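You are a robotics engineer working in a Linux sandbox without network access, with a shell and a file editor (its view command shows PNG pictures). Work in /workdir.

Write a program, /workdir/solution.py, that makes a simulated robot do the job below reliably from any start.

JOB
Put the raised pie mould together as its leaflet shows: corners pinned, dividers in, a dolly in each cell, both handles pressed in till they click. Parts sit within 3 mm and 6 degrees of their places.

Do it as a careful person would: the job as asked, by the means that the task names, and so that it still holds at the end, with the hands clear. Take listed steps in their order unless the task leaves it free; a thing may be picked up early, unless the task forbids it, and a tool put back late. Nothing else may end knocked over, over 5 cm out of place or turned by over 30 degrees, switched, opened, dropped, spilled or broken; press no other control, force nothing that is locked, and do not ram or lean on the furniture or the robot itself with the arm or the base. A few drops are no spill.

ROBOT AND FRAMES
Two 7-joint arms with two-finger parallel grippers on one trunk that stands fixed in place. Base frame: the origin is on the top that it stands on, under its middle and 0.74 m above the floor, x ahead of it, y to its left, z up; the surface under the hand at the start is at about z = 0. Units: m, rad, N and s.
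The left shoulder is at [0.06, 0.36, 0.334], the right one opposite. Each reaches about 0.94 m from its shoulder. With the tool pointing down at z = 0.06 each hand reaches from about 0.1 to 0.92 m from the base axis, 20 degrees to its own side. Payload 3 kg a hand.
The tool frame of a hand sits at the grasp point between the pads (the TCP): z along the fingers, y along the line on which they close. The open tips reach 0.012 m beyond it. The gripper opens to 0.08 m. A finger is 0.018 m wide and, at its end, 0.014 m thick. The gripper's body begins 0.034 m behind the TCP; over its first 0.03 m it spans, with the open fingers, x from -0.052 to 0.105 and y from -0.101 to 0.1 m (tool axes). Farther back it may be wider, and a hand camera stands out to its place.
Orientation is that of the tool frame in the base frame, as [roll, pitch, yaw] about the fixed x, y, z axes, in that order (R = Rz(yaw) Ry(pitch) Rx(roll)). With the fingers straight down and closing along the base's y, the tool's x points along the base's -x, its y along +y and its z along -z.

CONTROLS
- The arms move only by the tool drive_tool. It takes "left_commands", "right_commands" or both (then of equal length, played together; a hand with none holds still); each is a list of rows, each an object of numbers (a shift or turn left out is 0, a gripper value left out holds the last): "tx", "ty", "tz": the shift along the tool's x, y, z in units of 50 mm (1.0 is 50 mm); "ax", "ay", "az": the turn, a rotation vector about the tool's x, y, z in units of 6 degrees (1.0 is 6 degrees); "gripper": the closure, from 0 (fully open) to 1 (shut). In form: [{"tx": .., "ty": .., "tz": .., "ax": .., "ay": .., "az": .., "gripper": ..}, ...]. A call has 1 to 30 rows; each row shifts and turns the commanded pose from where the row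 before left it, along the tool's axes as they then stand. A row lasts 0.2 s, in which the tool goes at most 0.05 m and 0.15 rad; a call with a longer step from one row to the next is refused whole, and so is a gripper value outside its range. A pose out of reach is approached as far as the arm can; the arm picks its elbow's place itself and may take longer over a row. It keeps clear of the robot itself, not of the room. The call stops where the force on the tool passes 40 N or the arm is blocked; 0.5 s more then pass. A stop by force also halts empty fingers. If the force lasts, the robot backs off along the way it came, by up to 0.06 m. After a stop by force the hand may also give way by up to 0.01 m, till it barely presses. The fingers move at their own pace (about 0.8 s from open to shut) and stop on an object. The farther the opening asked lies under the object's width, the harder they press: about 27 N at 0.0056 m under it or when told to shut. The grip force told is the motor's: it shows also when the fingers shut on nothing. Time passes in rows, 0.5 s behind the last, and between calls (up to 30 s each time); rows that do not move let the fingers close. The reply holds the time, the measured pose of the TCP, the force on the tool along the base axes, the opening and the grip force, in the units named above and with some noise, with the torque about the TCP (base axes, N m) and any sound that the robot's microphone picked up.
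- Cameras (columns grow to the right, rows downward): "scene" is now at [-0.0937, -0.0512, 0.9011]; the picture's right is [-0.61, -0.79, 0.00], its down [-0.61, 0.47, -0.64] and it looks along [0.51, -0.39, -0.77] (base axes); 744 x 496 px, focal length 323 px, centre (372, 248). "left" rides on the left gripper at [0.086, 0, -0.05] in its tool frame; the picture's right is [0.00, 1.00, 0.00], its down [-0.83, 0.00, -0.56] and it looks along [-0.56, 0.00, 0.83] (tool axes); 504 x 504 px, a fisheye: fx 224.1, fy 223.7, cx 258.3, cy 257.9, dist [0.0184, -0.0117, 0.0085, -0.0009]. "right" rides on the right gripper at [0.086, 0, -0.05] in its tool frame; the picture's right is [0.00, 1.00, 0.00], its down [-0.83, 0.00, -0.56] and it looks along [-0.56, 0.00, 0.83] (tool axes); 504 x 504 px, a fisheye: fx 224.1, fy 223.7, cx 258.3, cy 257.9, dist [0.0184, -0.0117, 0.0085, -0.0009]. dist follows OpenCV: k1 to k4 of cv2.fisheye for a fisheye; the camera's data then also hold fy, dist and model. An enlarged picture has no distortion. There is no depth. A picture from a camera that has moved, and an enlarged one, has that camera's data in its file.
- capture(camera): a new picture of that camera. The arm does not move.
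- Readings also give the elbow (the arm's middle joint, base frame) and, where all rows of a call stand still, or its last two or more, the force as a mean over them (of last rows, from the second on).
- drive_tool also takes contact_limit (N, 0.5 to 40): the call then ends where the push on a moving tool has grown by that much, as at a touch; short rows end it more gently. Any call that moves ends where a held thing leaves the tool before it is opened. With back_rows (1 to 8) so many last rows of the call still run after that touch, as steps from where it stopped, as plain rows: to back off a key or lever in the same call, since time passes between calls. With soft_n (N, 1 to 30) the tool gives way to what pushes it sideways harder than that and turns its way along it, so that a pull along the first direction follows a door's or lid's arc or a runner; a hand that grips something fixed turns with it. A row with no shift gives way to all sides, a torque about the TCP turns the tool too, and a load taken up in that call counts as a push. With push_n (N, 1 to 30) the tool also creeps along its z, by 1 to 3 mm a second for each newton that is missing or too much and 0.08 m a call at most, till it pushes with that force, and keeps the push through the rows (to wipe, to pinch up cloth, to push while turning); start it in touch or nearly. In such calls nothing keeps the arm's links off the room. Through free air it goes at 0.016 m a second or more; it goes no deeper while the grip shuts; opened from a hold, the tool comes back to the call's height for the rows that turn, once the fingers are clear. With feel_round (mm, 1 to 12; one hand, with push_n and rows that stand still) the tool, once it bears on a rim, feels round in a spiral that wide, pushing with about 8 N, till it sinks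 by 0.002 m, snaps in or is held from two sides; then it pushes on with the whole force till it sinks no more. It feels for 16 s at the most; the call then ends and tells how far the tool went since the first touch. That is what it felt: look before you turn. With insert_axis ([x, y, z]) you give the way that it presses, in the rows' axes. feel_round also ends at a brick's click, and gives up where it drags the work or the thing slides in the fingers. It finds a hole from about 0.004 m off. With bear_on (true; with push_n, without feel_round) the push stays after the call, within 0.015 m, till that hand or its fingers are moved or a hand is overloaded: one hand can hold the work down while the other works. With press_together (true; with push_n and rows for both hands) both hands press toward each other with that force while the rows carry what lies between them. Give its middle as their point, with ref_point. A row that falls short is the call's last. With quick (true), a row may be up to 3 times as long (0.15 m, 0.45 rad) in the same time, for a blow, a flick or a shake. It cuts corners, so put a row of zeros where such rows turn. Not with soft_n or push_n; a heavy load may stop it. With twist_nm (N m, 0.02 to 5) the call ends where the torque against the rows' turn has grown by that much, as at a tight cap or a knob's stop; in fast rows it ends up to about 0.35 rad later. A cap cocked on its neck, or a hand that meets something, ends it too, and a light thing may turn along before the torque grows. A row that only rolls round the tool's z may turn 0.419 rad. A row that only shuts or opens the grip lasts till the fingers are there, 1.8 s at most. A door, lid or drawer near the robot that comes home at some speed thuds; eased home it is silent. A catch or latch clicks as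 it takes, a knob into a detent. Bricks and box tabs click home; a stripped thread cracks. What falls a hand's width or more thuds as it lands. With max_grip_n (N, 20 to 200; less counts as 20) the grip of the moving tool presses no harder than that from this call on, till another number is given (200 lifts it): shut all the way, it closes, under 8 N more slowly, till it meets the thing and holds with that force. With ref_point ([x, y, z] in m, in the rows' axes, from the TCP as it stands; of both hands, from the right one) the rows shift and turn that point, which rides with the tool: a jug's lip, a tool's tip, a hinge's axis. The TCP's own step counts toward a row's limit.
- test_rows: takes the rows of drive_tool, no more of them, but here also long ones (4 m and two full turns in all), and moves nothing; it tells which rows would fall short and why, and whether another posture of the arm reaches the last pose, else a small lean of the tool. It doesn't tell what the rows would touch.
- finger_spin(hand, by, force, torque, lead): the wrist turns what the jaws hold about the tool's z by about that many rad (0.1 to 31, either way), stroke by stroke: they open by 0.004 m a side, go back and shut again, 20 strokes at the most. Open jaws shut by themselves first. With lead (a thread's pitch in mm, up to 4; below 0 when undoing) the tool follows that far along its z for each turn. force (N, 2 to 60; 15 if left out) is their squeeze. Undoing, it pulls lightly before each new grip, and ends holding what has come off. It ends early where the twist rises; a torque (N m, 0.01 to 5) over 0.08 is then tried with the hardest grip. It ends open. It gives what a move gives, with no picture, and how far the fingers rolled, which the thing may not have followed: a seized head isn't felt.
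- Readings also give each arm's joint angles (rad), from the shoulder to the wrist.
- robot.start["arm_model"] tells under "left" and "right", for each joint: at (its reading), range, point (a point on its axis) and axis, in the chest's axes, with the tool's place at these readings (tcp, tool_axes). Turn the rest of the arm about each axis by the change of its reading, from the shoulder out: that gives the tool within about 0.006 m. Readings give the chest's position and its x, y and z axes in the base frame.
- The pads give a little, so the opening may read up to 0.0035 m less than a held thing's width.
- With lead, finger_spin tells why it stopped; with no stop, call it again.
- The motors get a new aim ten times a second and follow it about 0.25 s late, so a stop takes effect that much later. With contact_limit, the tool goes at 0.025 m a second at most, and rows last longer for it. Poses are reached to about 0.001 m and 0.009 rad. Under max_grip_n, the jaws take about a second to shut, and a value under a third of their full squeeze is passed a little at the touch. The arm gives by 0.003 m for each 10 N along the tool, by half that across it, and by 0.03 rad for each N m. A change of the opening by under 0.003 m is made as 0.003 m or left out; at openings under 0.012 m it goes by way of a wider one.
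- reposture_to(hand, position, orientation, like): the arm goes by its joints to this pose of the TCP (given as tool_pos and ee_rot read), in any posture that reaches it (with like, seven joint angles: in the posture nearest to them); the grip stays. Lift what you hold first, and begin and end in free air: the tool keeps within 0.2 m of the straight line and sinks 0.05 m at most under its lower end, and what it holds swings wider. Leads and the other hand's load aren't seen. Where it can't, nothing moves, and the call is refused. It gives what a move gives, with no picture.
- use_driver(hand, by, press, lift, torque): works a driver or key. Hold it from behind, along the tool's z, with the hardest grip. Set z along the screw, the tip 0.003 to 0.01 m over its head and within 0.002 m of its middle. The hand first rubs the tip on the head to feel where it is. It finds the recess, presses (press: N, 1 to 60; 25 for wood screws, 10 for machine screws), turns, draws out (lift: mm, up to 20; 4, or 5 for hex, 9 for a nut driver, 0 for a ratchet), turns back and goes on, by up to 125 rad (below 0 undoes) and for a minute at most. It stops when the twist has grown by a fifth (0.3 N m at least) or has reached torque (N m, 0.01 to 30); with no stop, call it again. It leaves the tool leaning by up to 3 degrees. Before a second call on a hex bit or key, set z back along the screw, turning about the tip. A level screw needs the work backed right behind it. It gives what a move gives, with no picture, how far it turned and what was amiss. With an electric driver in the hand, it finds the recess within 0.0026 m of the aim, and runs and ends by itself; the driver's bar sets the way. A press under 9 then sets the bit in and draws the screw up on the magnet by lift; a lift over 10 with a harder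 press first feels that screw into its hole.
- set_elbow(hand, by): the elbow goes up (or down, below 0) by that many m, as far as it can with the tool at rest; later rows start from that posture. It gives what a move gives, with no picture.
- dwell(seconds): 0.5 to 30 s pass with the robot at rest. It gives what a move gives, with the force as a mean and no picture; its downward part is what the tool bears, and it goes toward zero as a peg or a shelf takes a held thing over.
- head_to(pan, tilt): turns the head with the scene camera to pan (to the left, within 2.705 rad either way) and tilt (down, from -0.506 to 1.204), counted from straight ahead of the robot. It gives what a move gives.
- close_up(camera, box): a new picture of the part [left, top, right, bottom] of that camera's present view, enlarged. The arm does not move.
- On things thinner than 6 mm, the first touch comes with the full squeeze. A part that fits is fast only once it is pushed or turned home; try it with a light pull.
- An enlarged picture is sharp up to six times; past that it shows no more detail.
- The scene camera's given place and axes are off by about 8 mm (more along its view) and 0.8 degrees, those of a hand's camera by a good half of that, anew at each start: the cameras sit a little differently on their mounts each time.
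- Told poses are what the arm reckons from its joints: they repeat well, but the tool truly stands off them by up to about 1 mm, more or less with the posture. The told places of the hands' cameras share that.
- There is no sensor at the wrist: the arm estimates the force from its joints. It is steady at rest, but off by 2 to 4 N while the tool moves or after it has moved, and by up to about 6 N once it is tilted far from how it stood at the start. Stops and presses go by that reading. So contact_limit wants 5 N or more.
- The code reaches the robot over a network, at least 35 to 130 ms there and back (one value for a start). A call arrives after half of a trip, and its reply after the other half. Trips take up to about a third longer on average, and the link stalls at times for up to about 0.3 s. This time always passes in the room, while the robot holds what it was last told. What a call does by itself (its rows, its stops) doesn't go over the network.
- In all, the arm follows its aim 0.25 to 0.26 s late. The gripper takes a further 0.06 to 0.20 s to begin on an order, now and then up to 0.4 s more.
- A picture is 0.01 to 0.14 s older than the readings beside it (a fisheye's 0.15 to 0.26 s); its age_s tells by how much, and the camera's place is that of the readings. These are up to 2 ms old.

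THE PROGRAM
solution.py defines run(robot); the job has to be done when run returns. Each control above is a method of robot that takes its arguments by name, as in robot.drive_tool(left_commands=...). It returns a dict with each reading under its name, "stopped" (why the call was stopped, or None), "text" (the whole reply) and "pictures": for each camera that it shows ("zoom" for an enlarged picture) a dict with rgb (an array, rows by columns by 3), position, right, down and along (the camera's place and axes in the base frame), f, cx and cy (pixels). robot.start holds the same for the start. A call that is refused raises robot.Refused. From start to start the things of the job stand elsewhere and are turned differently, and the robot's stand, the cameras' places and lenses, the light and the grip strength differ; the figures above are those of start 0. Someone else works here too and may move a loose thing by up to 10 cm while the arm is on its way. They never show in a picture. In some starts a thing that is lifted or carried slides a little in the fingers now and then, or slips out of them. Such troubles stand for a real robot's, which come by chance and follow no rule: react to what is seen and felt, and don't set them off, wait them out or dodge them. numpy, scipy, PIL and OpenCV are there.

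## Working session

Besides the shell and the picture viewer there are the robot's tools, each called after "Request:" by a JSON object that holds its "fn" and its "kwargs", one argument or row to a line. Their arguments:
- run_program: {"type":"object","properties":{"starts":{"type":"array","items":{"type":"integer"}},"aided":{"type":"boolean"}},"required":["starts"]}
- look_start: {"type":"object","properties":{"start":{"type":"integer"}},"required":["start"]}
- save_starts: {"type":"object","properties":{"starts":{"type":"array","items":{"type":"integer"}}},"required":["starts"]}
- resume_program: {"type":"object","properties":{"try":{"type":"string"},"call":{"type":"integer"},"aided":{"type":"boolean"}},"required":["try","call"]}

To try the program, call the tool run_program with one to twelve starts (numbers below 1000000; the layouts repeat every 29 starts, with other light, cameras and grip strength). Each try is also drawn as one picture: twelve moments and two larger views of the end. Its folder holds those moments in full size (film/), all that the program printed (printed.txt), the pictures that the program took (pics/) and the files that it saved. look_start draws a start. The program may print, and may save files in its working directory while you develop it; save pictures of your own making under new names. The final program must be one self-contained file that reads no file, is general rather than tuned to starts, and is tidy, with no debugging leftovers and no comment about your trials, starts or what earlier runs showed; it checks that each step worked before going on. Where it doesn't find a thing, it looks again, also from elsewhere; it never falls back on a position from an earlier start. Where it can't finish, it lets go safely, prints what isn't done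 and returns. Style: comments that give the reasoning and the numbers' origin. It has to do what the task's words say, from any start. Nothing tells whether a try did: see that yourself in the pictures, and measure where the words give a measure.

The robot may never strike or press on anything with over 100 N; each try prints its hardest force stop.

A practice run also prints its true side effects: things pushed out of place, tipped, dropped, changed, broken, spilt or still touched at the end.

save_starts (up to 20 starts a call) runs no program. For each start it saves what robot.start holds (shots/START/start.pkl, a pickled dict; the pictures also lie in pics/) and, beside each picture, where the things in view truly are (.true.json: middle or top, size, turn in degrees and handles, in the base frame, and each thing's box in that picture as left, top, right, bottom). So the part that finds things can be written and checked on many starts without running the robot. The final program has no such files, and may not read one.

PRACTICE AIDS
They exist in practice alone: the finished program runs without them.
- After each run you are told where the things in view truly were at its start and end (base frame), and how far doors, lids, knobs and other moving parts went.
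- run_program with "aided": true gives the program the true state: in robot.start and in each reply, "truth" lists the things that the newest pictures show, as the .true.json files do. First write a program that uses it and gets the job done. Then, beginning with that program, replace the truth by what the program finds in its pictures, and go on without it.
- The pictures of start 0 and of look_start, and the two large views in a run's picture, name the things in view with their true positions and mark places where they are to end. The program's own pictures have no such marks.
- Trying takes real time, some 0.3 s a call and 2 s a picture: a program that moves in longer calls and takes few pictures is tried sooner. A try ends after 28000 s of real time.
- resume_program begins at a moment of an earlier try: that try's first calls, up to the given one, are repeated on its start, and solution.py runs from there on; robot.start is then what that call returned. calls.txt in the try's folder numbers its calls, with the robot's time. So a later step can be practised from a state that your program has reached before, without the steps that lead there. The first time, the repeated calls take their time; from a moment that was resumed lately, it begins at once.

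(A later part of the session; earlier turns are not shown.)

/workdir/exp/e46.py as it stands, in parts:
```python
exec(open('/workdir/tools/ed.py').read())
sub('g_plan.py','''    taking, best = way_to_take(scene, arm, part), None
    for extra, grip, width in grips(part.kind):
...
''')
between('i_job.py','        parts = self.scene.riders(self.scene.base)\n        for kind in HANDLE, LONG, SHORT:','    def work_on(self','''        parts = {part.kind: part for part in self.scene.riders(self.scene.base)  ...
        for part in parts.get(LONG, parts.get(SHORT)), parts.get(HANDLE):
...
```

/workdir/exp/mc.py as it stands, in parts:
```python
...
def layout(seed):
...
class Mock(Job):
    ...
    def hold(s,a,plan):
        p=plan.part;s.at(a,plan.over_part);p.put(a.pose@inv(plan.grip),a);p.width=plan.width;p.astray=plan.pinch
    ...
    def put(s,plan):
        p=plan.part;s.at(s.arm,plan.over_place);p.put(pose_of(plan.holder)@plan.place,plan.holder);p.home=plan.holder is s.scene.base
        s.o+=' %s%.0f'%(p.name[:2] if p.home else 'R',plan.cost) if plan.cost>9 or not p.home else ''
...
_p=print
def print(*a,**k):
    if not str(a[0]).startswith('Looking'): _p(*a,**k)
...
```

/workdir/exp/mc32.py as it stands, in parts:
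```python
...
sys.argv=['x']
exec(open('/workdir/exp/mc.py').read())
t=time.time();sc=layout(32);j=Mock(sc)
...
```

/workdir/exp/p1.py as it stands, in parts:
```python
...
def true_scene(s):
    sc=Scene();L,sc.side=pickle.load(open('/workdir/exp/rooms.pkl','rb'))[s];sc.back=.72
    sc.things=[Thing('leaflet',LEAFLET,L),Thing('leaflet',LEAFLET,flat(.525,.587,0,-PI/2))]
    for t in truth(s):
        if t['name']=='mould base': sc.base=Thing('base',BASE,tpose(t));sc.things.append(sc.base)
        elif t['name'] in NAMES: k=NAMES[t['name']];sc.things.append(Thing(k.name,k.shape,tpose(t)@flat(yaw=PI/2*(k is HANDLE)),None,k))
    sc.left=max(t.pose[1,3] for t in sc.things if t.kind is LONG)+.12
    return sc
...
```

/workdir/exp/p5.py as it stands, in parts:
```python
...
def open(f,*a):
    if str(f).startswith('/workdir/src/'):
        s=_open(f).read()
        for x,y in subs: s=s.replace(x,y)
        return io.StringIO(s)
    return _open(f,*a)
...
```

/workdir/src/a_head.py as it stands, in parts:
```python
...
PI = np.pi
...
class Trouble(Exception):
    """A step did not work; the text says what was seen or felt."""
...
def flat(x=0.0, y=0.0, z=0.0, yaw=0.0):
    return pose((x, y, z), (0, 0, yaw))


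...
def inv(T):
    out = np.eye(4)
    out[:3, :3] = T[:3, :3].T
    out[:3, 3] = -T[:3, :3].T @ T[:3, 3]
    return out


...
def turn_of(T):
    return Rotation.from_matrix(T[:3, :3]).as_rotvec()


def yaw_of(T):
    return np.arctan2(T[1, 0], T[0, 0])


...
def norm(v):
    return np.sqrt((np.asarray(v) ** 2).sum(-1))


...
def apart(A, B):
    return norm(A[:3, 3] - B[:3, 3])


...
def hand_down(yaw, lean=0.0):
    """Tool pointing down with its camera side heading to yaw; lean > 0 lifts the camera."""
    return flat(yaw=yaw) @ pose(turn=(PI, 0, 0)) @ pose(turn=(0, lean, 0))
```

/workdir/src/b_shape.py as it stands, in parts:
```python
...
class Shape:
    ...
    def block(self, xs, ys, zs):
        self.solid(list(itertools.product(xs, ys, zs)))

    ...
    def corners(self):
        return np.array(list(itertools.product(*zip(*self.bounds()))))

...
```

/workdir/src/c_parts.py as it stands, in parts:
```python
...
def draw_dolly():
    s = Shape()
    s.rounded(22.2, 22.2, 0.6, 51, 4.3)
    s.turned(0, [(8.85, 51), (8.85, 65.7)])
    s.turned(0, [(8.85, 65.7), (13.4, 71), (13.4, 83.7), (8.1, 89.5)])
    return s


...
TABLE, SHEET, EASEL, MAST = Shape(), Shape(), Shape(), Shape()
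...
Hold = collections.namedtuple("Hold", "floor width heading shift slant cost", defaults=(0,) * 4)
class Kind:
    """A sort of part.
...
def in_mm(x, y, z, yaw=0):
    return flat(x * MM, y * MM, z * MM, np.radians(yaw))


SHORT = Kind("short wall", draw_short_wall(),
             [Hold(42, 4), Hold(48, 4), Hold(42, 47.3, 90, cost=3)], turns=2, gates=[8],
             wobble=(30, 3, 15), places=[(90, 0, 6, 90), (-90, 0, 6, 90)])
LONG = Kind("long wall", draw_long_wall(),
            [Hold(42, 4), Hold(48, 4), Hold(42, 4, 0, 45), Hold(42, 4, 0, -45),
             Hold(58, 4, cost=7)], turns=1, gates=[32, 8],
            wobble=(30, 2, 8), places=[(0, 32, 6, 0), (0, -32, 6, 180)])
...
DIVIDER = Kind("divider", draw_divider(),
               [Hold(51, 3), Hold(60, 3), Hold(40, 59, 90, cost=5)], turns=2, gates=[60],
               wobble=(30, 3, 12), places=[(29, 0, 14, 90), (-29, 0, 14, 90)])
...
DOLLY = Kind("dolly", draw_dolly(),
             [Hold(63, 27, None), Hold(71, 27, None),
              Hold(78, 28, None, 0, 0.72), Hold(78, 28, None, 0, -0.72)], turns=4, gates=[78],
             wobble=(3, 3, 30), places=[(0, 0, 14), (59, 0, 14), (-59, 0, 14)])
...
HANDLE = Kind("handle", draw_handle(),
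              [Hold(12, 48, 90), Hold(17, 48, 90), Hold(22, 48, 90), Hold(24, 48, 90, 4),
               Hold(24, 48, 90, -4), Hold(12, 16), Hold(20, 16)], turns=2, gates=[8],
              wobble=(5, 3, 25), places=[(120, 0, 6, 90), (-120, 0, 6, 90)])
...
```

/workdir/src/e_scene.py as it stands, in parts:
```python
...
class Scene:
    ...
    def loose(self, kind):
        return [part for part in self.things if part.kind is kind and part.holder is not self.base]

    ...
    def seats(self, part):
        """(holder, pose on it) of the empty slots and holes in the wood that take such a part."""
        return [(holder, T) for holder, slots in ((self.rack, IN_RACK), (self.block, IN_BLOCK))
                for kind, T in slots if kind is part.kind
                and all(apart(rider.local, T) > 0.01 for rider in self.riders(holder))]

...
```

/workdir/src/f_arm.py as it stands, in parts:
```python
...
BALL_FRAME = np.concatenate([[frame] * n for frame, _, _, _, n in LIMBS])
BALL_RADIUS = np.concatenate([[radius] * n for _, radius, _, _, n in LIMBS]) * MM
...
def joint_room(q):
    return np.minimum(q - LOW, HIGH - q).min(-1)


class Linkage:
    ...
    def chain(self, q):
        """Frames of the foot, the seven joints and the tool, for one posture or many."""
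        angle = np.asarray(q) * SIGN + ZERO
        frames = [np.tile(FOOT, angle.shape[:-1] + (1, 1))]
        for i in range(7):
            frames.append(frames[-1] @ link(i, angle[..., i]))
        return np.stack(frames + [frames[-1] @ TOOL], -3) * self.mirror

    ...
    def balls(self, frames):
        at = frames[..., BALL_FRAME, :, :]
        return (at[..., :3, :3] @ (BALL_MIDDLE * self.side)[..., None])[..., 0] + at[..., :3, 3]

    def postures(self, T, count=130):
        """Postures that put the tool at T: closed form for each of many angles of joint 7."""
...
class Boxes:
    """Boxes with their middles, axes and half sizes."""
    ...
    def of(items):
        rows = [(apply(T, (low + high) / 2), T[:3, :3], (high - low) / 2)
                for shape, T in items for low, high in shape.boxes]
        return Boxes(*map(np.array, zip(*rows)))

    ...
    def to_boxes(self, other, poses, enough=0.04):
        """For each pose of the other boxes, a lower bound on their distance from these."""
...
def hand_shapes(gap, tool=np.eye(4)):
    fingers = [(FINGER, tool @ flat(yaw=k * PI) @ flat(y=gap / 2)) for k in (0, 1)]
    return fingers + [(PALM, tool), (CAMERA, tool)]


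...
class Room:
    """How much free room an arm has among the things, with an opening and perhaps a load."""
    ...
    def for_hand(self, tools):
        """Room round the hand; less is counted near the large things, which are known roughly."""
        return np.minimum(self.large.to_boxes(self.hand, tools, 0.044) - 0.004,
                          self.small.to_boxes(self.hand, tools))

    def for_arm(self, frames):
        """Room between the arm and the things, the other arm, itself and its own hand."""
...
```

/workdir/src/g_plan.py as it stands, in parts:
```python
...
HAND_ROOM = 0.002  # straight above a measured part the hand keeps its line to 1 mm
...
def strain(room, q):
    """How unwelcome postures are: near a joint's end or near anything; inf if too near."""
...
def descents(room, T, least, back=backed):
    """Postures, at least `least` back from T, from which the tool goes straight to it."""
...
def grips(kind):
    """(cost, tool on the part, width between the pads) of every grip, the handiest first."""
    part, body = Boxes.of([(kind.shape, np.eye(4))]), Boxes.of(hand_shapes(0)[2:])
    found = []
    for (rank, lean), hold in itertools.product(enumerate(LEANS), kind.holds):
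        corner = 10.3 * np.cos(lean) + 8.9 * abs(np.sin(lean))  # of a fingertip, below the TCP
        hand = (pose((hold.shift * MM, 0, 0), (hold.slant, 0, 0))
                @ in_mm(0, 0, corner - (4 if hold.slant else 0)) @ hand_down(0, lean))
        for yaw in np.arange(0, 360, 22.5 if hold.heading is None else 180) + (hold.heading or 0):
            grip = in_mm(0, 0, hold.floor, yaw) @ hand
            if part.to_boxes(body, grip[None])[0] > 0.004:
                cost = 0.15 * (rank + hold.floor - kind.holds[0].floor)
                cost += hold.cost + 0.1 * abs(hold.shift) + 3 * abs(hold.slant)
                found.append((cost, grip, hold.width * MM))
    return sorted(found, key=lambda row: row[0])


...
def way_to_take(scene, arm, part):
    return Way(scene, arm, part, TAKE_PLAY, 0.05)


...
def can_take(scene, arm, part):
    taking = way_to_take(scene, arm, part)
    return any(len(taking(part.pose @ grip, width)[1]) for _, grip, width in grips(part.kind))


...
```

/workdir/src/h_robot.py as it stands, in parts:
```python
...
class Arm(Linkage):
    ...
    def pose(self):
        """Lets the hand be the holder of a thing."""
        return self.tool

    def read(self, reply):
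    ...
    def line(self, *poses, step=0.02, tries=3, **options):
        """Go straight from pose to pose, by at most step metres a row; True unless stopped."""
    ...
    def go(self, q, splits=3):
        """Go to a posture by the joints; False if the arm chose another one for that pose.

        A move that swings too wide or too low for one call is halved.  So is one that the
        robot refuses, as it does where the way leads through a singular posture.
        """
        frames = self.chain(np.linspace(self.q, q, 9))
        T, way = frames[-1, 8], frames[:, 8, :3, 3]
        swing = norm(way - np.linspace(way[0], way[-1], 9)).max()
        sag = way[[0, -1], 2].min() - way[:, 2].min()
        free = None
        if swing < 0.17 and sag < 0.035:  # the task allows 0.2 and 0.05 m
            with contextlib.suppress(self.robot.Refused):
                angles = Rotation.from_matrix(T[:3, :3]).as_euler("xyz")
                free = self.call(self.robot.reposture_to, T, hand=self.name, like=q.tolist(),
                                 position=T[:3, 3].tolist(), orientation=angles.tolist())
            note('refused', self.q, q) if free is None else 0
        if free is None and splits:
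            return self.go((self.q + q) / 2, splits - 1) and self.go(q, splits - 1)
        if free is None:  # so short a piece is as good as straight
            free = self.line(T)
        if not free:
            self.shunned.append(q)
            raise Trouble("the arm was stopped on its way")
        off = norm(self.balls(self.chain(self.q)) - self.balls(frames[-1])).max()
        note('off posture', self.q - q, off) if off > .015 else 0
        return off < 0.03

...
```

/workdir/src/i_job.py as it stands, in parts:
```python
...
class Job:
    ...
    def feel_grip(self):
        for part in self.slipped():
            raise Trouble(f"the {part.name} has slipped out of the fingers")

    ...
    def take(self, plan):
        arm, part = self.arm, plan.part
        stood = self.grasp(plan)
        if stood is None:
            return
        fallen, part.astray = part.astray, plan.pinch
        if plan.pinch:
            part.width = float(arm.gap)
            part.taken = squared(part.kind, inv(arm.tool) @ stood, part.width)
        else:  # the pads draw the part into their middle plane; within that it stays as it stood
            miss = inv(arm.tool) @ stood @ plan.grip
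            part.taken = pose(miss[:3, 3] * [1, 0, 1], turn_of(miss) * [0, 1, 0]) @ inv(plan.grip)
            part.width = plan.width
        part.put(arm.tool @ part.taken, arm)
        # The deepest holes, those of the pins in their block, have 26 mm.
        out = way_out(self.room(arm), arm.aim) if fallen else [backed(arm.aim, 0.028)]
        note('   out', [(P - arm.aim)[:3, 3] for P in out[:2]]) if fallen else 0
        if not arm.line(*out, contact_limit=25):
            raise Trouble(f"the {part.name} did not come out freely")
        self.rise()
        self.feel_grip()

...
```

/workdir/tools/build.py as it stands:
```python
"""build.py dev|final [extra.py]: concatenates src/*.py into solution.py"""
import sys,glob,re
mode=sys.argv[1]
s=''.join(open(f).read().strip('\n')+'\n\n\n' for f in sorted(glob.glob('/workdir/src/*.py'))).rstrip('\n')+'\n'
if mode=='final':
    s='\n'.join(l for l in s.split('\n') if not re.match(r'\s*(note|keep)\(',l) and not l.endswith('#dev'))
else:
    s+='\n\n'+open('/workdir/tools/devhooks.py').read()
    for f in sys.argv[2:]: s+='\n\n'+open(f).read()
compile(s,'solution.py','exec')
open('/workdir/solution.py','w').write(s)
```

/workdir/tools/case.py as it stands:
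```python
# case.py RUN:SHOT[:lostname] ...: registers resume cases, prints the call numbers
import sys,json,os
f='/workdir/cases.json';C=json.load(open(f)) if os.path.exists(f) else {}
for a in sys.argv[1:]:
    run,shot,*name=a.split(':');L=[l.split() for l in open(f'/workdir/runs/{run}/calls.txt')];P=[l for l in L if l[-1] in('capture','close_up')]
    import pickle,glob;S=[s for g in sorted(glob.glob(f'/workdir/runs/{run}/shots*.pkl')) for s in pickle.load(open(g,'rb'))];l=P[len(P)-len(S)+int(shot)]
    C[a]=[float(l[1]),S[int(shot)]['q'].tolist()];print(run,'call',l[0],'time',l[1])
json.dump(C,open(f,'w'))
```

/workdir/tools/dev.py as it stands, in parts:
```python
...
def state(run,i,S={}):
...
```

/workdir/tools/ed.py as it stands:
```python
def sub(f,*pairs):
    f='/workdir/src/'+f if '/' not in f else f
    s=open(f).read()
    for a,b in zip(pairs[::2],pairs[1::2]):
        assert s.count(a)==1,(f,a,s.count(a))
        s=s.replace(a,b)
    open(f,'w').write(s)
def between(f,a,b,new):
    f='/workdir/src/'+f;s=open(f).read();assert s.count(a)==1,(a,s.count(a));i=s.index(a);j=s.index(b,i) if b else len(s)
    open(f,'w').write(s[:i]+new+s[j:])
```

```bash
cd /workdir && cat > exp/w4.py <<'E'
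exec(open('/workdir/tools/dev.py').read())
sc,a,S=state('062_start222',100)
room=Room(sc,a,0.016)
q=np.array([-0.054,0.351,-0.791,2.108,0.784,2.047,0.723]);F=a.chain(q[None])
print('side',sc.side,'tool',F[0,8,:3,3],'z',F[0,8,:3,2],'arm',room.for_arm(F),'hand',room.for_hand(F[:,8]));b=a.balls(F)[0];print('min y',(b[:,1]-BALL_RADIUS).min(),BALL_FRAME[(b[:,1]-BALL_RADIUS).argmin()])
q0=np.array([0.623,-0.698,-1.452,2.775,2.515,1.419,0.08]);q1=np.array([-0.494,-0.173,-0.372,2.776,-0.444,0.385,-2.226])
print(a.chain(q0)[8][:3,3],a.chain(q1)[8][:3,3],norm(turn_of(inv(a.chain(q0)[8])@a.chain(q1)[8])))
rows=[]
for f in sorted(glob.glob('/workdir/runs/0[3-6]*/moves.txt')):
    for l in open(f):
        w=l.split()
        if float(w[3])>0:
            v=np.array(w[5:],float).reshape(3,7);rows.append((f.split('/')[-2],w[1],w[2],v))
V=np.array([r[3] for r in rows]);d=V[:,1]-V[:,0];e=V[:,2]-V[:,0]
s=np.clip((d*e).sum(1)/((d*d).sum(1)+1e-9),0,1);off=norm(e-s[:,None]*d);big=abs(d).max(1);L=norm(d)
print(len(rows))
for lo,hi in zip([0,1,1.5,2,2.5,3,3.5,4,4.5],[1,1.5,2,2.5,3,3.5,4,4.5,9]):
    m=(L>=lo)&(L<hi);print(lo,hi,m.sum(),[(off[m]>t).sum().item() for t in(.15,.3,.6,1.2)])
for i in np.argsort(-off)[:14]:
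    way=a.chain(np.linspace(V[i,0],V[i,1],9))[:,8,:3,3]
    print(rows[i][:3],'off %.1f L %.1f big %.1f swing %.3f sag %.3f room %.2f'%(off[i],L[i],big[i],norm(way-np.linspace(way[0],way[-1],9)).max(),way[[0,-1],2].min()-way[:,2].min(),joint_room(V[i,1])),d[i].round(1))
E
OMP_NUM_THREADS=1 python exp/w4.py
```

```text
side -0.7779999999999998 tool [ 0.416 -0.523  0.267] z [-0.107  0.957 -0.268] arm [0.002] hand [0.04]
min y -0.7907122518519175 7
[ 0.473 -0.639  0.391] [ 0.337 -0.664  0.176] 2.029217870323763
12845
0 1 6443 [260, 60, 26, 16]
1 1.5 3389 [157, 38, 19, 10]
1.5 2 1855 [96, 22, 9, 2]
2 2.5 615 [32, 10, 5, 0]
2.5 3 305 [17, 3, 1, 0]
3 3.5 135 [5, 1, 0, 0]
3.5 4 64 [4, 2, 0, 0]
4 4.5 26 [3, 2, 1, 1]
4.5 9 13 [1, 0, 0, 0]
('044_start147', 'right', '1528.20') off 4.7 L 0.6 big 0.4 swing 0.037 sag 0.000 room 0.46 [-0.1 -0.4 -0.  -0.3 -0.2 -0.3  0. ]
('048_start166', 'right', '1173.80') off 4.4 L 1.9 big 1.6 swing 0.064 sag 0.000 room 0.22 [-0.6 -0.6  0.  -0.   0.4  0.6  1.6]
('048_start166', 'right', '279.00') off 4.3 L 1.0 big 0.5 swing 0.029 sag 0.000 room 0.27 [ 0.5 -0.4  0.3 -0.1  0.5 -0.5  0.4]
('048_start166', 'right', '2785.30') off 4.1 L 0.5 big 0.3 swing 0.012 sag 0.000 room 0.12 [ 0.  -0.3 -0.3  0.   0.3  0.1  0.1]
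('044_start147', 'right', '1161.60') off 4.0 L 0.7 big 0.5 swing 0.018 sag 0.000 room 0.12 [ 0.5 -0.4  0.2  0.1  0.   0.   0.1]
('044_start147', 'right', '1505.40') off 3.9 L 1.1 big 0.7 swing 0.114 sag 0.000 room 0.12 [ 0.6 -0.7  0.1 -0.3 -0.  -0.   0.4]
('049_start178', 'left', '825.60') off 3.4 L 1.3 big 1.1 swing 0.006 sag 0.000 room 0.20 [ 0.2 -0.2 -0.1 -0.2  0.   0.5 -1.1]
('048_start166', 'right', '324.60') off 3.3 L 0.7 big 0.4 swing 0.013 sag 0.000 room 0.12 [ 0.  -0.2 -0.2 -0.  -0.4 -0.4 -0.2]
('048_start166', 'right', '347.70') off 3.2 L 0.8 big 0.4 swing 0.043 sag 0.000 room 0.44 [-0.1 -0.4  0.3 -0.4  0.3  0.3 -0.2]
('048_start166', 'right', '716.70') off 3.1 L 0.9 big 0.7 swing 0.055 sag 0.000 room 0.47 [ 0.5 -0.7 -0.1 -0.1  0.2  0.  -0.2]
('044_start144', 'right', '1046.40') off 3.1 L 0.6 big 0.4 swing 0.025 sag 0.000 room 0.12 [ 0.4 -0.4 -0.   0.  -0.2 -0.1 -0.1]
('048_start166', 'right', '1352.20') off 3.0 L 1.3 big 0.9 swing 0.052 sag 0.000 room 0.32 [ 0.7 -0.4  0.2 -0.2 -0.9  0.4 -0.2]
('044_start147', 'right', '1364.00') off 2.7 L 1.3 big 1.0 swing 0.082 sag 0.000 room 0.12 [-1.  -0.6 -0.2 -0.1  0.2 -0.4 -0.1]
('044_start147', 'right', '1354.40') off 2.3 L 0.5 big 0.3 swing 0.017 sag 0.000 room 0.46 [-0.2 -0.3 -0.2 -0.2  0.1  0.1 -0.1]
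```

```bash
cd /workdir && cat >> exp/w4.py <<'E'
print('---')
for i in np.argsort(-off):
    if off[i]>.45 and rows[i][0]>'05':
        way=a.chain(np.linspace(V[i,0],V[i,1],9))[:,8,:3,3]
        print(rows[i][:3],'off %.1f L %.1f big %.1f swing %.3f sag %.3f'%(off[i],L[i],big[i],norm(way-np.linspace(way[0],way[-1],9)).max(),way[[0,-1],2].min()-way[:,2].min()),V[i,1].round(1),V[i,2].round(1))
print('near target:')
for i in np.argsort(norm(V[:,1]-q1))[:5]: print(rows[i][:3],V[i,1].round(2),off[i].round(2),L[i].round(1))
print('long moves',[(rows[i][0][-3:],L[i].round(1).item(),big[i].round(1).item(),off[i].round(1).item()) for i in np.flatnonzero(L>3.9) if rows[i][0]>'05'])
F=a.chain(np.linspace(q0,q1,13));print(F[:,8,:3,3].T,F[:,8,2,2],room.for_arm(F),sep='\n')
E
OMP_NUM_THREADS=1 python exp/w4.py | sed -n '/^---/,$p' | cut -c1-250
```

```text
---
('062_start222', 'right', '831.60') off 2.2 L 4.2 big 3.0 swing 0.133 sag 0.000 [-0.5 -0.2 -0.4  2.8 -0.4  0.4 -2.2] [-0.1  0.4 -0.8  2.1  0.8  2.   0.7]
('050_start192', 'left', '3182.10') off 1.2 L 1.5 big 0.8 swing 0.061 sag 0.008 [-1.2  1.   1.6  2.6  1.3  1.2  1.4] [-0.7  0.1  1.   2.6  1.7  2.   1.3]
('059_start211', 'right', '1120.90') off 1.0 L 0.9 big 0.6 swing 0.018 sag 0.000 [ 1.4 -1.4  0.4  2.2 -0.8  2.1 -1.2] [ 2.3 -1.   0.4  2.1 -0.9  2.8 -0.5]
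('059_start211', 'right', '1118.90') off 1.0 L 1.0 big 0.7 swing 0.033 sag 0.000 [ 1.4 -1.4  0.6  2.3 -0.8  2.  -1.8] [ 2.  -1.   0.6  2.2 -1.   2.5 -1.4]
('050_start190', 'right', '74.40') off 0.8 L 2.2 big 1.5 swing 0.107 sag 0.000 [-0.2 -1.6  1.   2.9 -0.1  0.8 -1.1] [ 0.1 -1.2  0.8  2.9 -0.7  1.  -0.6]
('050_start192', 'left', '1962.80') off 0.8 L 1.7 big 1.0 swing 0.100 sag 0.000 [ 1.  -1.  -0.8  2.2  0.6  1.2 -0.1] [ 0.5 -0.7 -0.6  2.2  1.   1.5 -0.3]
('062_start227', 'right', '643.20') off 0.7 L 1.3 big 0.7 swing 0.028 sag 0.000 [ 1.3  0.7 -1.   2.5 -0.2  2.3  1.1] [ 0.9  0.4 -0.6  2.4 -0.2  2.4  1.4]
('050_start192', 'left', '3751.10') off 0.7 L 1.8 big 1.1 swing 0.042 sag 0.000 [ 1.1 -0.9 -0.6  1.9 -0.2  1.6 -1.1] [ 0.6 -0.7 -0.5  1.9  0.1  1.6 -1.4]
('050_start192', 'left', '1937.60') off 0.6 L 1.7 big 1.0 swing 0.031 sag 0.000 [ 1.  -1.  -0.8  2.2  0.6  1.2 -0.1] [ 0.5 -0.7 -0.6  2.2  1.   1.5 -0.3]
('050_start192', 'left', '3127.20') off 0.6 L 2.3 big 1.4 swing 0.125 sag 0.000 [ 1.  -0.9 -0.8  2.3  1.   1.2 -1.4] [ 0.6 -0.7 -0.6  2.2  1.3  1.4 -1.5]
('059_start211', 'right', '1060.90') off 0.6 L 2.0 big 1.3 swing 0.117 sag 0.000 [ 0.6 -1.4  0.5  2.7 -0.3  1.3 -0.3] [ 0.9 -1.3  0.4  2.7 -0.6  1.4  0. ]
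('050_start192', 'right', '6408.30') off 0.6 L 1.0 big 0.6 swing 0.018 sag 0.000 [ 0.7 -0.8 -0.2  2.3  1.2  0.8 -0.5] [ 0.3 -0.8 -0.   2.3  1.4  1.  -0.6]
('050_start192', 'left', '4456.50') off 0.5 L 0.5 big 0.3 swing 0.008 sag 0.000 [ 0.8 -1.  -0.8  2.3  1.2  0.9 -0.4] [ 0.5 -0.7 -0.6  2.3  1.4  1.2 -0.5]
('062_start222', 'right', '171.30') off 0.5 L 1.9 big 1.2 swing 0.128 sag 0.000 [-0.4 -1.   0.6  2.8  1.6 -0.4  0.2] [-0.6 -1.1  0.7  2.8  1.9 -0.2 -0.1]
('059_start212', 'right', '49.40') off 0.5 L 0.9 big 0.8 swing 0.021 sag 0.001 [ 1.2 -0.  -0.8  2.5  0.2  1.4 -0.2] [ 0.7 -0.  -0.3  2.5  0.2  1.4 -0.2]
near target:
('062_start222', 'right', '831.60') [-0.49 -0.17 -0.37  2.78 -0.44  0.38 -2.23] 2.2 4.2
('048_start164', 'right', '802.60') [-0.5  -0.18 -0.37  2.78 -0.44  0.39 -2.22] 0.01 3.7
('050_start193', 'right', '806.40') [-0.51 -0.17 -0.36  2.78 -0.43  0.38 -2.24] 0.0 3.6
('045_start157', 'right', '812.70') [-0.59  0.1  -0.39  2.49 -0.4   0.34 -2.17] 0.03 1.2
('045_start157', 'right', '825.50') [-0.67 -0.07 -0.23  2.67 -0.6   0.36 -1.91] 0.18 0.5
long moves [('185', 4.8, 4.8, 0.0), ('192', 4.5, 3.5, 0.0), ('192', 4.4, 3.3, 0.1), ('192', 4.0, 3.3, 0.0), ('192', 4.2, 3.3, 0.1), ('192', 4.2, 3.3, 0.0), ('192', 4.7, 3.4, 0.1), ('192', 4.7, 3.3, 0.0), ('192', 4.1, 3.0, 0.0), ('192', 4.0, 3.1, 0.0)
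[[ 0.473  0.478  0.475  0.466  0.45   0.429  0.405  0.381  0.359  0.343  0.333  0.332  0.337]
 [-0.639 -0.596 -0.559 -0.532 -0.518 -0.519 -0.531 -0.553 -0.581 -0.609 -0.635 -0.654 -0.664]
 [ 0.391  0.397  0.384  0.358  0.322  0.285  0.25   0.222  0.202  0.191  0.184  0.181  0.176]]
[ 0.543  0.53   0.429  0.253  0.024 -0.227 -0.469 -0.677 -0.836 -0.937 -0.986 -0.995 -0.98 ]
[0.084 0.075 0.064 0.056 0.054 0.058 0.062 0.061 0.062 0.069 0.079 0.09  0.097]
```

```bash
cd /workdir && kill -9 9815; sleep 1; cat /tmp/mc1.txt | tr '\n' '|' | cut -c1-1500; cat > /tmp/e6.py <<'E'
exec(open('/workdir/tools/ed.py').read())
sub('h_robot.py','''        A move that swings too wide or too low for one call is halved.  So is one that the
        robot refuses, as it does where the way leads through a singular posture.
''','''        A move that swings too wide or too low for one call is halved.  So is a long one, in
        which another posture than the one asked for could take the arm anywhere, and one that
        the robot refuses, as it does where the way leads through a singular posture.
''','''        if swing < 0.17 and sag < 0.035:  # the task allows 0.2 and 0.05 m
''','''        if swing < 0.17 and sag < 0.035 and norm(q - self.q) < 2.5:  # allowed: 0.2 and 0.05 m
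''','''        if not free:
            self.shunned.append(q)
''','''        if "left the tool" in self.stop:
            raise Trouble("a part has slipped out of the fingers")
        if not free:
            self.shunned.append(q)
''')
sub('i_job.py','''        if not arm.line(*out, contact_limit=25):
''','''        if not arm.line(*out, contact_limit=25):
            self.feel_grip()
''')
E
python /tmp/e6.py; for n in 219 229; do grep -vE "route|score|   hunt|calibrate \[|find " runs/062_start$n/log.txt | grep -B6 -A0 -E "TROUBLE the fingers shut" | sed -E 's/([0-9]\.[0-9]{3})[0-9]{4,}/\1/g; s/ +/ /g' | cut -c1-130; done; cat runs/0{58,59,62}*/printed.txt | grep Looking | sed -E 's/[0-9.]+ mm/N/' | sort | uniq -c | sort -rn
```

```text
33  115s|34  R7 353s|35  R4 203s|36  lo10 364s|37  tow ha12 tow R2 451s|38  sh9 tow do9 R2 ha12 389s|39  75s|40  tow tow 171s|41  tow 82s|42  sh10 tow tow ha11 81s|43  R3 ha13 77s|44  R6 R7 94s|45  R1 74s|46  tow R1 ha9 93s|47  39s|48  sh9 tow tow R1 92s|49  tow do9 100s|50  sh11 tow 74s|51  R4 57s|52  R5 87s|53  tow tow ! ! ! ! ! ! ! ! FAIL the hand has no way to move a divider [0.097 0.02 ] side -0.58 base [ 0.309 -0.192] -101 65s|54  R2 117s|55  ! ! ! ! ! ! ! ! ! ! ! ! ! ! ! ! ! ! ! ! ! ! ! ! ! ! FAIL the hand has no way to move a dolly [ 0.076 -0.514] side -0.58 base [ 0.346 -0.187] -76 128s|56  tow R4 64s|57  R2 53s|58  R6 33s|59  tow 62s|60  R4 68s|61  tow R3 R7 102s|62  ! ! ! ! ! ! ! ! ! ! ! ! ! ! ! ! ! ! ! ! ! ! ! ! ! ! FAIL the hand has no way to move a dolly [ 0.064 -0.526] side -0.58 base [ 0.367 -0.213] -93 135s|63  R4 62s|64  R5 52s|65  lo11 70s|
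[89] fit dolly [-0.5 0.3 0.2 -0.5 -4.1 11. ] sup 0.62 0.63 n 490
[89] MOVE dolly base [0.059 0. ] cost 2.0 lean 0.20 [-1.5 -0.2 -0.1 2.7 0.1 0.9 0.4] [-1.6 -1.4 1.2 2.8 1.2 1.8 0.1] t 633.7
[90] fit dolly [-0.9 -0. 1. 2. 4.1 79.9] sup 0.57 0.57 n 490
[91] fit dolly [-0.1 0.1 0.2 0.8 1.7 -1.5] sup 0.34 0.35 n 1028
[91] miss [ 0. 0.4 -0. ] lag [0.4 0.5] [-3. 1. -4.] [-0.5 -0.5 0.9]
[91] gap 0.0 [-0.4 -0.5 0.7]
[91] TROUBLE the fingers shut to 0.0 mm on the dolly
[63] fit divider [ 0.5 -0.3 0.3 -2. 0.2 8.2] sup 0.71 0.73 n 190
[63] MOVE dolly base [0.059 0. ] cost 1.9 lean 0.45 [ 0.7 -0.3 0.3 2.7 0.3 1.2 0.2] [ 0.9 -0.2 -0.1 2.6 -0.4 1.1 -0.7] t 433.9
[64] fit dolly [-1.8 1.3 -0.2 1.5 -0.3 1.1] sup 0.53 0.53 n 562
[65] fit dolly [ 0. 0.1 -0.1 1.1 0.1 -0.3] sup 0.31 0.31 n 1070
[65] miss [-0. 0.3 0.1] lag [ 0.3 -0.2] [-0. 2. -2.] [-0.6 -2.6 -0.1]
[65] gap 0.0 [-0.4 -2.5 -0.1]
[65] TROUBLE the fingers shut to 0.0 mm on the dolly
      8 Looking again, because the handle did not click.
      7 Looking again, because the handle is not to be seen.
      7 Looking again, because the arm has no free way.
      4 Looking again, because the fingers shut to N on the dolly.
      4 Looking again, because the dolly is not where it was.
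      4 Looking again, because the arm was stopped on its way.
      4 Looking again, because the arm does not take the posture that was planned.
      3 Looking again, because the pin did not come out freely.
      3 Looking again, because the base is not where it was.
      2 Looking again, because the pin has slipped out of the fingers.
      2 Looking again, because the long wall has slipped out of the fingers.
      2 Looking again, because the arm does not get into the posture that was planned.
      1 Looking again, because the short wall has slipped out of the fingers.
      1 Looking again, because the handle does not sit in its place.
      1 Looking again, because the dolly has slipped out of the fingers.
      1 Looking again, because the dolly did not come out freely.
      1 Looking again, because the divider has slipped out of the fingers.
```

```bash
cd /workdir && sed -n '/^class Room/,$p' src/f_arm.py; grep -A4 "^DOLLY" src/c_parts.py; grep -A10 "def draw_dolly" src/c_parts.py; cat > exp/w5.py <<'E'
import sys
sys.argv=['x']
exec(open('/workdir/exp/mc.py').read())
sc=layout(55);j=Mock(sc);d=min(sc.loose(DOLLY),key=lambda d:apart(d.pose,flat(.07,-.51)))
for o in sc.loose(DOLLY):
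    if o is not d: o.lost=True
for y in (-.50,-.52,-.54):
    out=[]
    for x in (.16,.14,.12,.10,.08,.06):
        d.put(flat(x,y,0,.3),None);out.append('%.2f:%d'%(x,can_take(sc,j.arm,d)))
    _p(y,out,flush=True)
E
OMP_NUM_THREADS=1 timeout 550 python exp/w5.py
```

```text
class Room:
    """How much free room an arm has among the things, with an opening and perhaps a load."""

    def __init__(self, scene, arm, gap, without=None, load=None):
        self.arm = arm
        fixed = Shape()
        fixed.block((-2000, 2000), (-2000, scene.side / MM - 15), (0, 2000))  # side wall
        fixed.block((scene.back / MM, 2000), (-2000, 2000), (0, 2000))        # back wall
        fixed.block((-2000, -400), (-2000, 2000), (0, 2000))                  # behind, unseen
        fixed.block((100, 700), (scene.left / MM, 900), (0, 50))              # the other kit
        resting = arm.other.chain(arm.other.q)
        self.other = arm.other.balls(resting)
        large = [(fixed, np.eye(4)), (MAST, np.eye(4))] + hand_shapes(arm.other.gap, resting[8])
        small = [(TABLE, np.eye(4))]
        for thing in scene.present():
            if thing.shape is LEAFLET:
                large += thing.bulk()
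            elif without is None or without not in (thing, thing.holder):
                small += thing.bulk()
        self.large, self.small = Boxes.of(large), Boxes.of(small)
        self.hand = Boxes.of(hand_shapes(gap) + ([load] if load else []))
        self.body = Boxes.of(hand_shapes(gap)[2:])

    def for_hand(self, tools):
        """Room round the hand; less is counted near the large things, which are known roughly."""
        return np.minimum(self.large.to_boxes(self.hand, tools, 0.044) - 0.004,
                          self.small.to_boxes(self.hand, tools))

    def for_arm(self, frames):
        """Room between the arm and the things, the other arm, itself and its own hand."""
        balls, r = self.arm.balls(frames), BALL_RADIUS
        trunk, moving = BALL_FRAME <= 2, BALL_FRAME > 0
        wrist, before_wrist = slice(-12, None), slice(0, -9)
        room = (self.large.to_points(balls[:, moving]) - r[moving]).min(1)
        n, k = np.nonzero((balls[..., 2] - r < 0.15) & ~trunk)
        np.minimum.at(room, n, self.small.to_points(balls[n, k]) - r[k])
        itself = norm(balls[:, wrist, None] - balls[:, None, trunk]) - r[trunk] - r[wrist, None]
        other = cdist(balls[:, ~trunk].reshape(-1, 3), self.other) - r
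        other = other.min(1).reshape(len(balls), -1) - r[~trunk]
        both = np.concatenate([balls[:, before_wrist], self.other + 0 * balls], 1)
        both = (both - frames[:, 8, None, :3, 3]) @ frames[:, 8, :3, :3]
        # The drive stops by itself where palm or camera come within 35 mm of the robot.
        hand = np.minimum(self.hand.to_points(both), self.body.to_points(both) - 0.024)
        hand = hand - np.r_[r[before_wrist], r]
        return np.min([room, itself.min((1, 2)), other.min(1), hand.min(1)], 0)

DOLLY = Kind("dolly", draw_dolly(),
             [Hold(63, 27, None), Hold(71, 27, None),
              Hold(78, 28, None, 0, 0.72), Hold(78, 28, None, 0, -0.72)], turns=4, gates=[78],
             wobble=(3, 3, 30), places=[(0, 0, 14), (59, 0, 14), (-59, 0, 14)])
# Beside the short wall there is room only for fingers that hold a handle by its ends.
def draw_dolly():
    s = Shape()
    s.rounded(22.2, 22.2, 0.6, 51, 4.3)
    s.turned(0, [(8.85, 51), (8.85, 65.7)])
    s.turned(0, [(8.85, 65.7), (13.4, 71), (13.4, 83.7), (8.1, 89.5)])
    return s


def draw_handle():
    s = Shape()
    s.rounded(23.9, 7.9, 8, 38, 3.5)
-0.5 ['0.16:0', '0.14:1', '0.12:0', '0.10:0', '0.08:0', '0.06:0']
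-0.52 ['0.16:0', '0.14:1', '0.12:0', '0.10:0', '0.08:0', '0.06:0']
-0.54 ['0.16:0', '0.14:1', '0.12:0', '0.10:0', '0.08:0', '0.06:0']
```

```bash
cd /workdir && cat > exp/w6.py <<'E'
import sys
A=sys.argv[1:];sys.argv=['x']
exec(open('/workdir/exp/mc.py').read())
sc=layout(55);j=Mock(sc);d=min(sc.loose(DOLLY),key=lambda d:apart(d.pose,flat(.07,-.51)));arm=j.arm
for o in sc.things:
    if o is not d and o.kind and o.kind is not HANDLE: o.lost=True
_p('block',sc.block.pose[:2,3])
G=np.random.default_rng(1);part,body=Boxes.of([(DOLLY.shape,np.eye(4))]),Boxes.of(hand_shapes(0)[2:])
for x in map(float,A):
    d.put(flat(x,-.515,0,0),None);room=Room(sc,arm,.038,without=d);ok=[]
    P=G.uniform((-PI,-.8,-1.1),(PI,1.6,1.1),(30000,3))
    T=np.array([in_mm(0,0,78,np.degrees(y))@pose(turn=(s,0,0))@in_mm(0,0,10.3*np.cos(l)+8.9*abs(np.sin(l))-4-8*(abs(s)<.3))@hand_down(0,l) for y,l,s in P])
    m=part.to_boxes(body,T)>.004;P,T=P[m],d.pose@T[m];m=np.concatenate([room.for_hand(T[i:i+500]) for i in range(0,len(T),500)])>HAND_ROOM;P,T=P[m],T[m];n=0
    for p,t in zip(P,T):
        q=arm.postures(t)
        if len(q) and np.isfinite(strain(room,q)).any():
            n+=1;q,c=descents(room,t,.03)
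            if len(q): ok.append((c.min(),*p))
    ok=np.array(sorted(ok)).reshape(-1,4);_p(x,'hand ok',len(P),'posture',n,'descent',len(ok),'slant<=.75',(abs(ok[:,3])<.75).sum(),'best',ok[:3].round(2).tolist(),'least slant',ok[np.argsort(abs(ok[:,3]))][:2].round(2).tolist(),flush=True)
E
export OMP_NUM_THREADS=1; timeout 550 python exp/w6.py .16 .12 .08 > /tmp/a.txt & timeout 550 python exp/w6.py .14 .10 .06 > /tmp/b.txt; wait; cat /tmp/a.txt /tmp/b.txt | cut -c1-300
```

```text
block [ 0.339 -0.443]
0.16 hand ok 6939 posture 191 descent 16 slant<=.75 16 best [[2.85, 1.32, -0.18, 0.55], [3.77, 1.52, 0.02, 0.5], [3.93, -0.72, -0.08, -0.48]] least slant [[3.93, -0.72, -0.08, -0.48], [3.77, 1.52, 0.02, 0.5]]
0.12 hand ok 8037 posture 53 descent 6 slant<=.75 1 best [[3.03, 1.86, 0.29, 0.83], [3.22, 1.74, 0.17, 0.87], [3.43, 1.64, 0.1, 0.78]] least slant [[4.09, 1.39, -0.11, 0.7], [3.43, 1.64, 0.1, 0.78]]
0.08 hand ok 8371 posture 0 descent 0 slant<=.75 0 best [] least slant []
block [ 0.339 -0.443]
0.14 hand ok 7588 posture 115 descent 9 slant<=.75 8 best [[2.8, 1.33, -0.25, 0.73], [3.0, 1.68, 0.09, 0.75], [3.01, 1.84, 0.21, 0.74]] least slant [[4.0, -0.72, -0.08, -0.48], [5.53, -0.57, -0.22, -0.56]]
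0.1 hand ok 8263 posture 6 descent 0 slant<=.75 0 best [] least slant []
0.06 hand ok 8399 posture 0 descent 0 slant<=.75 0 best [] least slant []
```

```bash
cd /workdir && grep -B6 -A3 "^Hold = " src/c_parts.py; cat > exp/w7.py <<'E'
import sys
A=sys.argv[1:];sys.argv=['x']
exec(open('/workdir/exp/mc.py').read())
sc=layout(55);j=Mock(sc);d=min(sc.loose(DOLLY),key=lambda d:apart(d.pose,flat(.07,-.51)));arm=j.arm
for o in sc.things:
    if o is not d and o.kind and o.kind is not HANDLE: o.lost=True
rows=grips(DOLLY);GR=np.array([r[1] for r in rows])
for y in map(float,A):
  out=[]
  for x in (.11,.125,.14,.155,.17,.185,.2,.22,.25):
    d.put(flat(x,y,0,0),None);room=Room(sc,arm,.038,without=d);n=0
    for yaw in np.radians(np.arange(6)*22.5/6):
        T=flat(x,y,0,yaw)@GR;T=T[room.for_hand(T)>HAND_ROOM]
        n+=any(len(arm.postures(t)) and len(descents(room,t,.05)[0]) for t in T)
    out.append('%.3f:%d'%(x,n))
  _p(y,*out,flush=True)
E
export OMP_NUM_THREADS=1; timeout 570 python exp/w7.py -.47 -.515 > /tmp/a.txt & timeout 570 python exp/w7.py -.495 -.54 > /tmp/b.txt; wait; cat /tmp/a.txt /tmp/b.txt | cut -c1-300
```

```text
# A way to take a part.  floor: height on the part down to which the fingertips go; the deeper,
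# the farther a part can slide before it is lost.  width: between the pads.  heading: of the
# tool's x in degrees, None for any.  shift: along that heading.  slant: of the line on which
# the fingers close; with it, the tips go 4 mm beyond the floor.
Hold = collections.namedtuple("Hold", "floor width heading shift slant cost", defaults=(0,) * 4)


class Kind:
-0.47 0.110:1 0.125:3 0.140:6 0.155:5 0.170:6 0.185:6 0.200:6 0.220:6 0.250:6
-0.515 0.110:0 0.125:4 0.140:6 0.155:2 0.170:2 0.185:2 0.200:4 0.220:6 0.250:6
-0.495 0.110:1 0.125:6 0.140:5 0.155:2 0.170:3 0.185:2 0.200:5 0.220:6 0.250:6
-0.54 0.110:0 0.125:1 0.140:5 0.155:1 0.170:1 0.185:2 0.200:6 0.220:6 0.250:6
```

```bash
cd /workdir && cat > /tmp/e7.py <<'E'
exec(open('/workdir/tools/ed.py').read())
sub('g_plan.py','''        for yaw in np.arange(0, 360, 22.5 if hold.heading is None else 180) + (hold.heading or 0):
''','''        # A slanting hand fits between the arm's foot and a near wall within a few degrees only.
        step = 180 if hold.heading is not None else 3 if hold.slant and abs(lean) < 0.4 else 22.5
        for yaw in np.arange(0, 360, step) + (hold.heading or 0):
''')
E
python /tmp/e7.py; sed -i 's/np.arange(6)\*22.5\/6/np.arange(3)*1./' exp/w7.py; cat > exp/w8.py <<'E'
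import sys
sys.argv=['x']
exec(open('/workdir/exp/mc.py').read())
_p([(a.round(3),b.round(3)) for a,b in MAST.boxes])
R=sorted((round(t.pose[0,3],3),round(t.pose[1,3],3),round(np.degrees(yaw_of(t.pose))),k) for k in range(29) for t in true_scene(k).things if t.kind is DIVIDER)
_p([tuple(map(float,r)) for r in R[:7]])
sc=layout(53);j=Mock(sc);arm=j.arm;_p('rack',sc.rack.pose[:2,3],np.degrees(yaw_of(sc.rack.pose)),'rack corner x',sc.rack.corners()[:,0].min(),'real',sorted(round(float(true_scene(k).rack.corners()[:,0].min()),3) for k in range(29))[:5])
for o in sc.things:
    if o.kind in(SHORT,LONG): o.lost=True
for d in sc.loose(DIVIDER):
    tk=way_to_take(sc,arm,d);_p(d.pose[:2,3],[(round(c,1),round(w*1000)) for c,g,w in grips(DIVIDER) if len(tk(d.pose@g,w)[1])][:8],len(sc.seats(d)))
_p([x.pose[:2,3] for x in sc.loose(DOLLY)])
E
export OMP_NUM_THREADS=1; timeout 570 python exp/w7.py -.495 -.515 -.54 > /tmp/a.txt & timeout 500 python exp/w8.py | cut -c1-400; wait; cat /tmp/a.txt | cut -c1-300
```

```text
[(array([-0.11 , -0.028,  0.   ]), array([0.08 , 0.028, 0.102])), (array([-0.12 , -0.018,  0.   ]), array([0.   , 0.018, 0.4  ])), (array([-0.33, -0.05,  0.4 ]), array([0.03, 0.05, 0.78])), (array([-0.33, -0.16,  0.78]), array([0.05, 0.16, 1.1 ]))]
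[(0.115, 0.024, -106.0, 24.0), (0.127, -0.128, -121.0, 18.0), (0.133, 0.114, -80.0, 4.0), (0.145, 0.132, -106.0, 24.0), (0.152, 0.003, -80.0, 4.0), (0.157, -0.136, -77.0, 8.0), (0.166, -0.226, -97.0, 19.0)]
rack [0.19  0.071] -93.29844632947211 rack corner x 0.07472690208308314 real [0.084, 0.087, 0.106, 0.127, 0.14]
[0.104 0.132] [(0.0, 3), (0.1, 3), (0.1, 3), (0.3, 3), (0.3, 3), (0.4, 3), (0.6, 3), (0.6, 3)] 0
[0.097 0.02 ] [] 0
[array([ 0.109, -0.142]), array([ 0.504, -0.279]), array([ 0.418, -0.287])]
-0.495 0.110:0 0.125:3 0.140:3 0.155:1 0.170:1 0.185:3 0.200:3 0.220:3 0.250:3
-0.515 0.110:0 0.125:3 0.140:3 0.155:2 0.170:2 0.185:3 0.200:3 0.220:3 0.250:3
-0.54 0.110:0 0.125:2 0.140:3 0.155:2 0.170:3 0.185:3 0.200:3 0.220:3 0.250:3
```

```bash
cd /workdir && cat > exp/w9.py <<'E'
import sys
A=sys.argv[1:];sys.argv=['x']
exec(open('/workdir/exp/mc.py').read())
sc=layout(55);j=Mock(sc);d=min(sc.loose(DOLLY),key=lambda d:apart(d.pose,flat(.07,-.51)));arm=j.arm
for o in sc.things:
    if o is not d and o.kind and o.kind is not HANDLE: o.lost=True
SL=(0,.4,.5,.6,.72,.85)
for y in map(float,A):
  for x in (.11,.125,.14,.16,.18,.2):
    d.put(flat(x,y,0,0),None);room=Room(sc,arm,.039,without=d);out=[]
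    for s0 in SL:
        P=np.array(list(itertools.product(np.arange(0,360,4),(.2,.1,0,.3,-.1,-.2),(s0,-s0) if s0 else [0])))
        T=np.array([d.pose@in_mm(0,0,78 if s else 71,w)@pose(turn=(s,0,0))@in_mm(0,0,10.3*np.cos(l)+8.9*abs(np.sin(l))-4*(s!=0))@hand_down(0,l) for w,l,s in P])
        T=T[room.for_hand(T)>HAND_ROOM]
        out.append(sum(bool(len(arm.postures(t)) and len(descents(room,t,.05)[0])) for t in T))
    _p(y,x,out,flush=True)
E
export OMP_NUM_THREADS=1; timeout 570 python exp/w9.py -.495 -.535 > /tmp/a.txt & timeout 570 python exp/w9.py -.515 > /tmp/b.txt; wait; echo "slants 0 .4 .5 .6 .72 .85"; cat /tmp/a.txt /tmp/b.txt | cut -c1-100; cat runs/0[456]*/log.txt | grep -A8 "MOVE dolly" | grep " gap " | awk '{printf "%.4f\n",int($3*2000+.5)/2000}' | sort | uniq -c | tr '\n' ' '
```

```text
slants 0 .4 .5 .6 .72 .85
-0.495 0.11 [0, 0, 0, 0, 0, 1]
-0.495 0.125 [0, 0, 0, 0, 6, 4]
-0.495 0.14 [0, 0, 0, 4, 9, 0]
-0.495 0.16 [0, 0, 0, 2, 0, 0]
-0.495 0.18 [0, 5, 9, 1, 0, 0]
-0.495 0.2 [0, 27, 39, 8, 0, 0]
-0.535 0.11 [0, 0, 0, 0, 0, 0]
-0.535 0.125 [0, 0, 0, 0, 1, 5]
-0.535 0.14 [0, 0, 0, 1, 6, 1]
-0.535 0.16 [0, 0, 0, 3, 1, 1]
-0.535 0.18 [0, 0, 5, 5, 1, 1]
-0.535 0.2 [0, 8, 9, 7, 5, 1]
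-0.515 0.11 [0, 0, 0, 0, 0, 0]
-0.515 0.125 [0, 0, 0, 0, 3, 5]
-0.515 0.14 [0, 0, 0, 3, 10, 0]
-0.515 0.16 [0, 0, 1, 4, 1, 0]
-0.515 0.18 [0, 4, 7, 3, 1, 0]
-0.515 0.2 [0, 19, 21, 5, 1, 0]
      8 0.0000      51 0.0260      35 0.0265     185 0.0270       6 0.0280       8 0.0285 
```

```bash
cd /workdir && cat > /tmp/e8.py <<'E'
exec(open('/workdir/tools/ed.py').read())
sub('g_plan.py','''        # A slanting hand fits between the arm's foot and a near wall within a few degrees only.
        step = 180 if hold.heading is not None else 3 if hold.slant and abs(lean) < 0.4 else 22.5
        for yaw in np.arange(0, 360, step) + (hold.heading or 0):
''','''        # Between the arm's foot and a near wall the hand fits within a few degrees only.
        step = 4 if hold.slant and hold.cost and abs(lean) < 0.33 else 22.5
        for yaw in np.arange(0, 360, step if hold.heading is None else 180) + (hold.heading or 0):
''')
sub('c_parts.py','''DOLLY = Kind("dolly", draw_dolly(),
             [Hold(63, 27, None), Hold(71, 27, None),
              Hold(78, 28, None, 0, 0.72), Hold(78, 28, None, 0, -0.72)], turns=4, gates=[78],
             wobble=(3, 3, 30), places=''','''# Pads that slant by 0.72 rad lie flat on the knob's chamfers; other slants are a last resort.
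SLANTS = [Hold(78, 28, None, 0, k * slant, cost) for k in (1, -1)
          for slant, cost in ((0.72, 0), (0.72, 7), (0.6, 10), (0.5, 12), (0.85, 12))]
DOLLY = Kind("dolly", draw_dolly(), [Hold(63, 27, None), Hold(71, 27, None), *SLANTS], turns=4,
             gates=[78], wobble=(3, 3, 30), places=''')
E
python /tmp/e8.py; grep -n "MOVE dolly" runs/062_start218/log.txt | cut -c1-80; cat > exp/x11.py <<'E'
_g=grips
def grips(kind):
    rows=_g(kind)
    if kind is not DOLLY: return rows
    s=(.6,.5,.85,.85)[3-len([p for p in _state['scene'].things if p.kind is DOLLY and not p.home])]
    return [r for r in rows if abs(abs(np.arcsin(r[1][2,1]))-s)<.02][::3]
_un=Job.undone
Job.undone=lambda s:[p for p in _un(s) if p.kind is not HANDLE]
Job.withdraw=lambda s:None
E
python tools/case.py 062_start218:$(( $(grep -m1 "MOVE dolly" runs/062_start218/log.txt | sed -E 's/^\[([0-9]+)\].*/\1/') )); python tools/build.py dev tools/resume.py exp/x11.py
```

```text
296:[62] MOVE dolly base [0.059 0.   ] cost 3.4 lean 0.80 [ 0.6 -0.4  0.4  2.9 -
314:[68] MOVE dolly base [0. 0.] cost 1.9 lean 0.20 [ 0.6 -0.2 -0.3  2.6 -0.3  0
332:[74] MOVE dolly base [-0.059  0.   ] cost 9.9 lean 0.00 [ 1.4  1.6 -1.6  2.7
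062_start218 call 255 time 410.8
```

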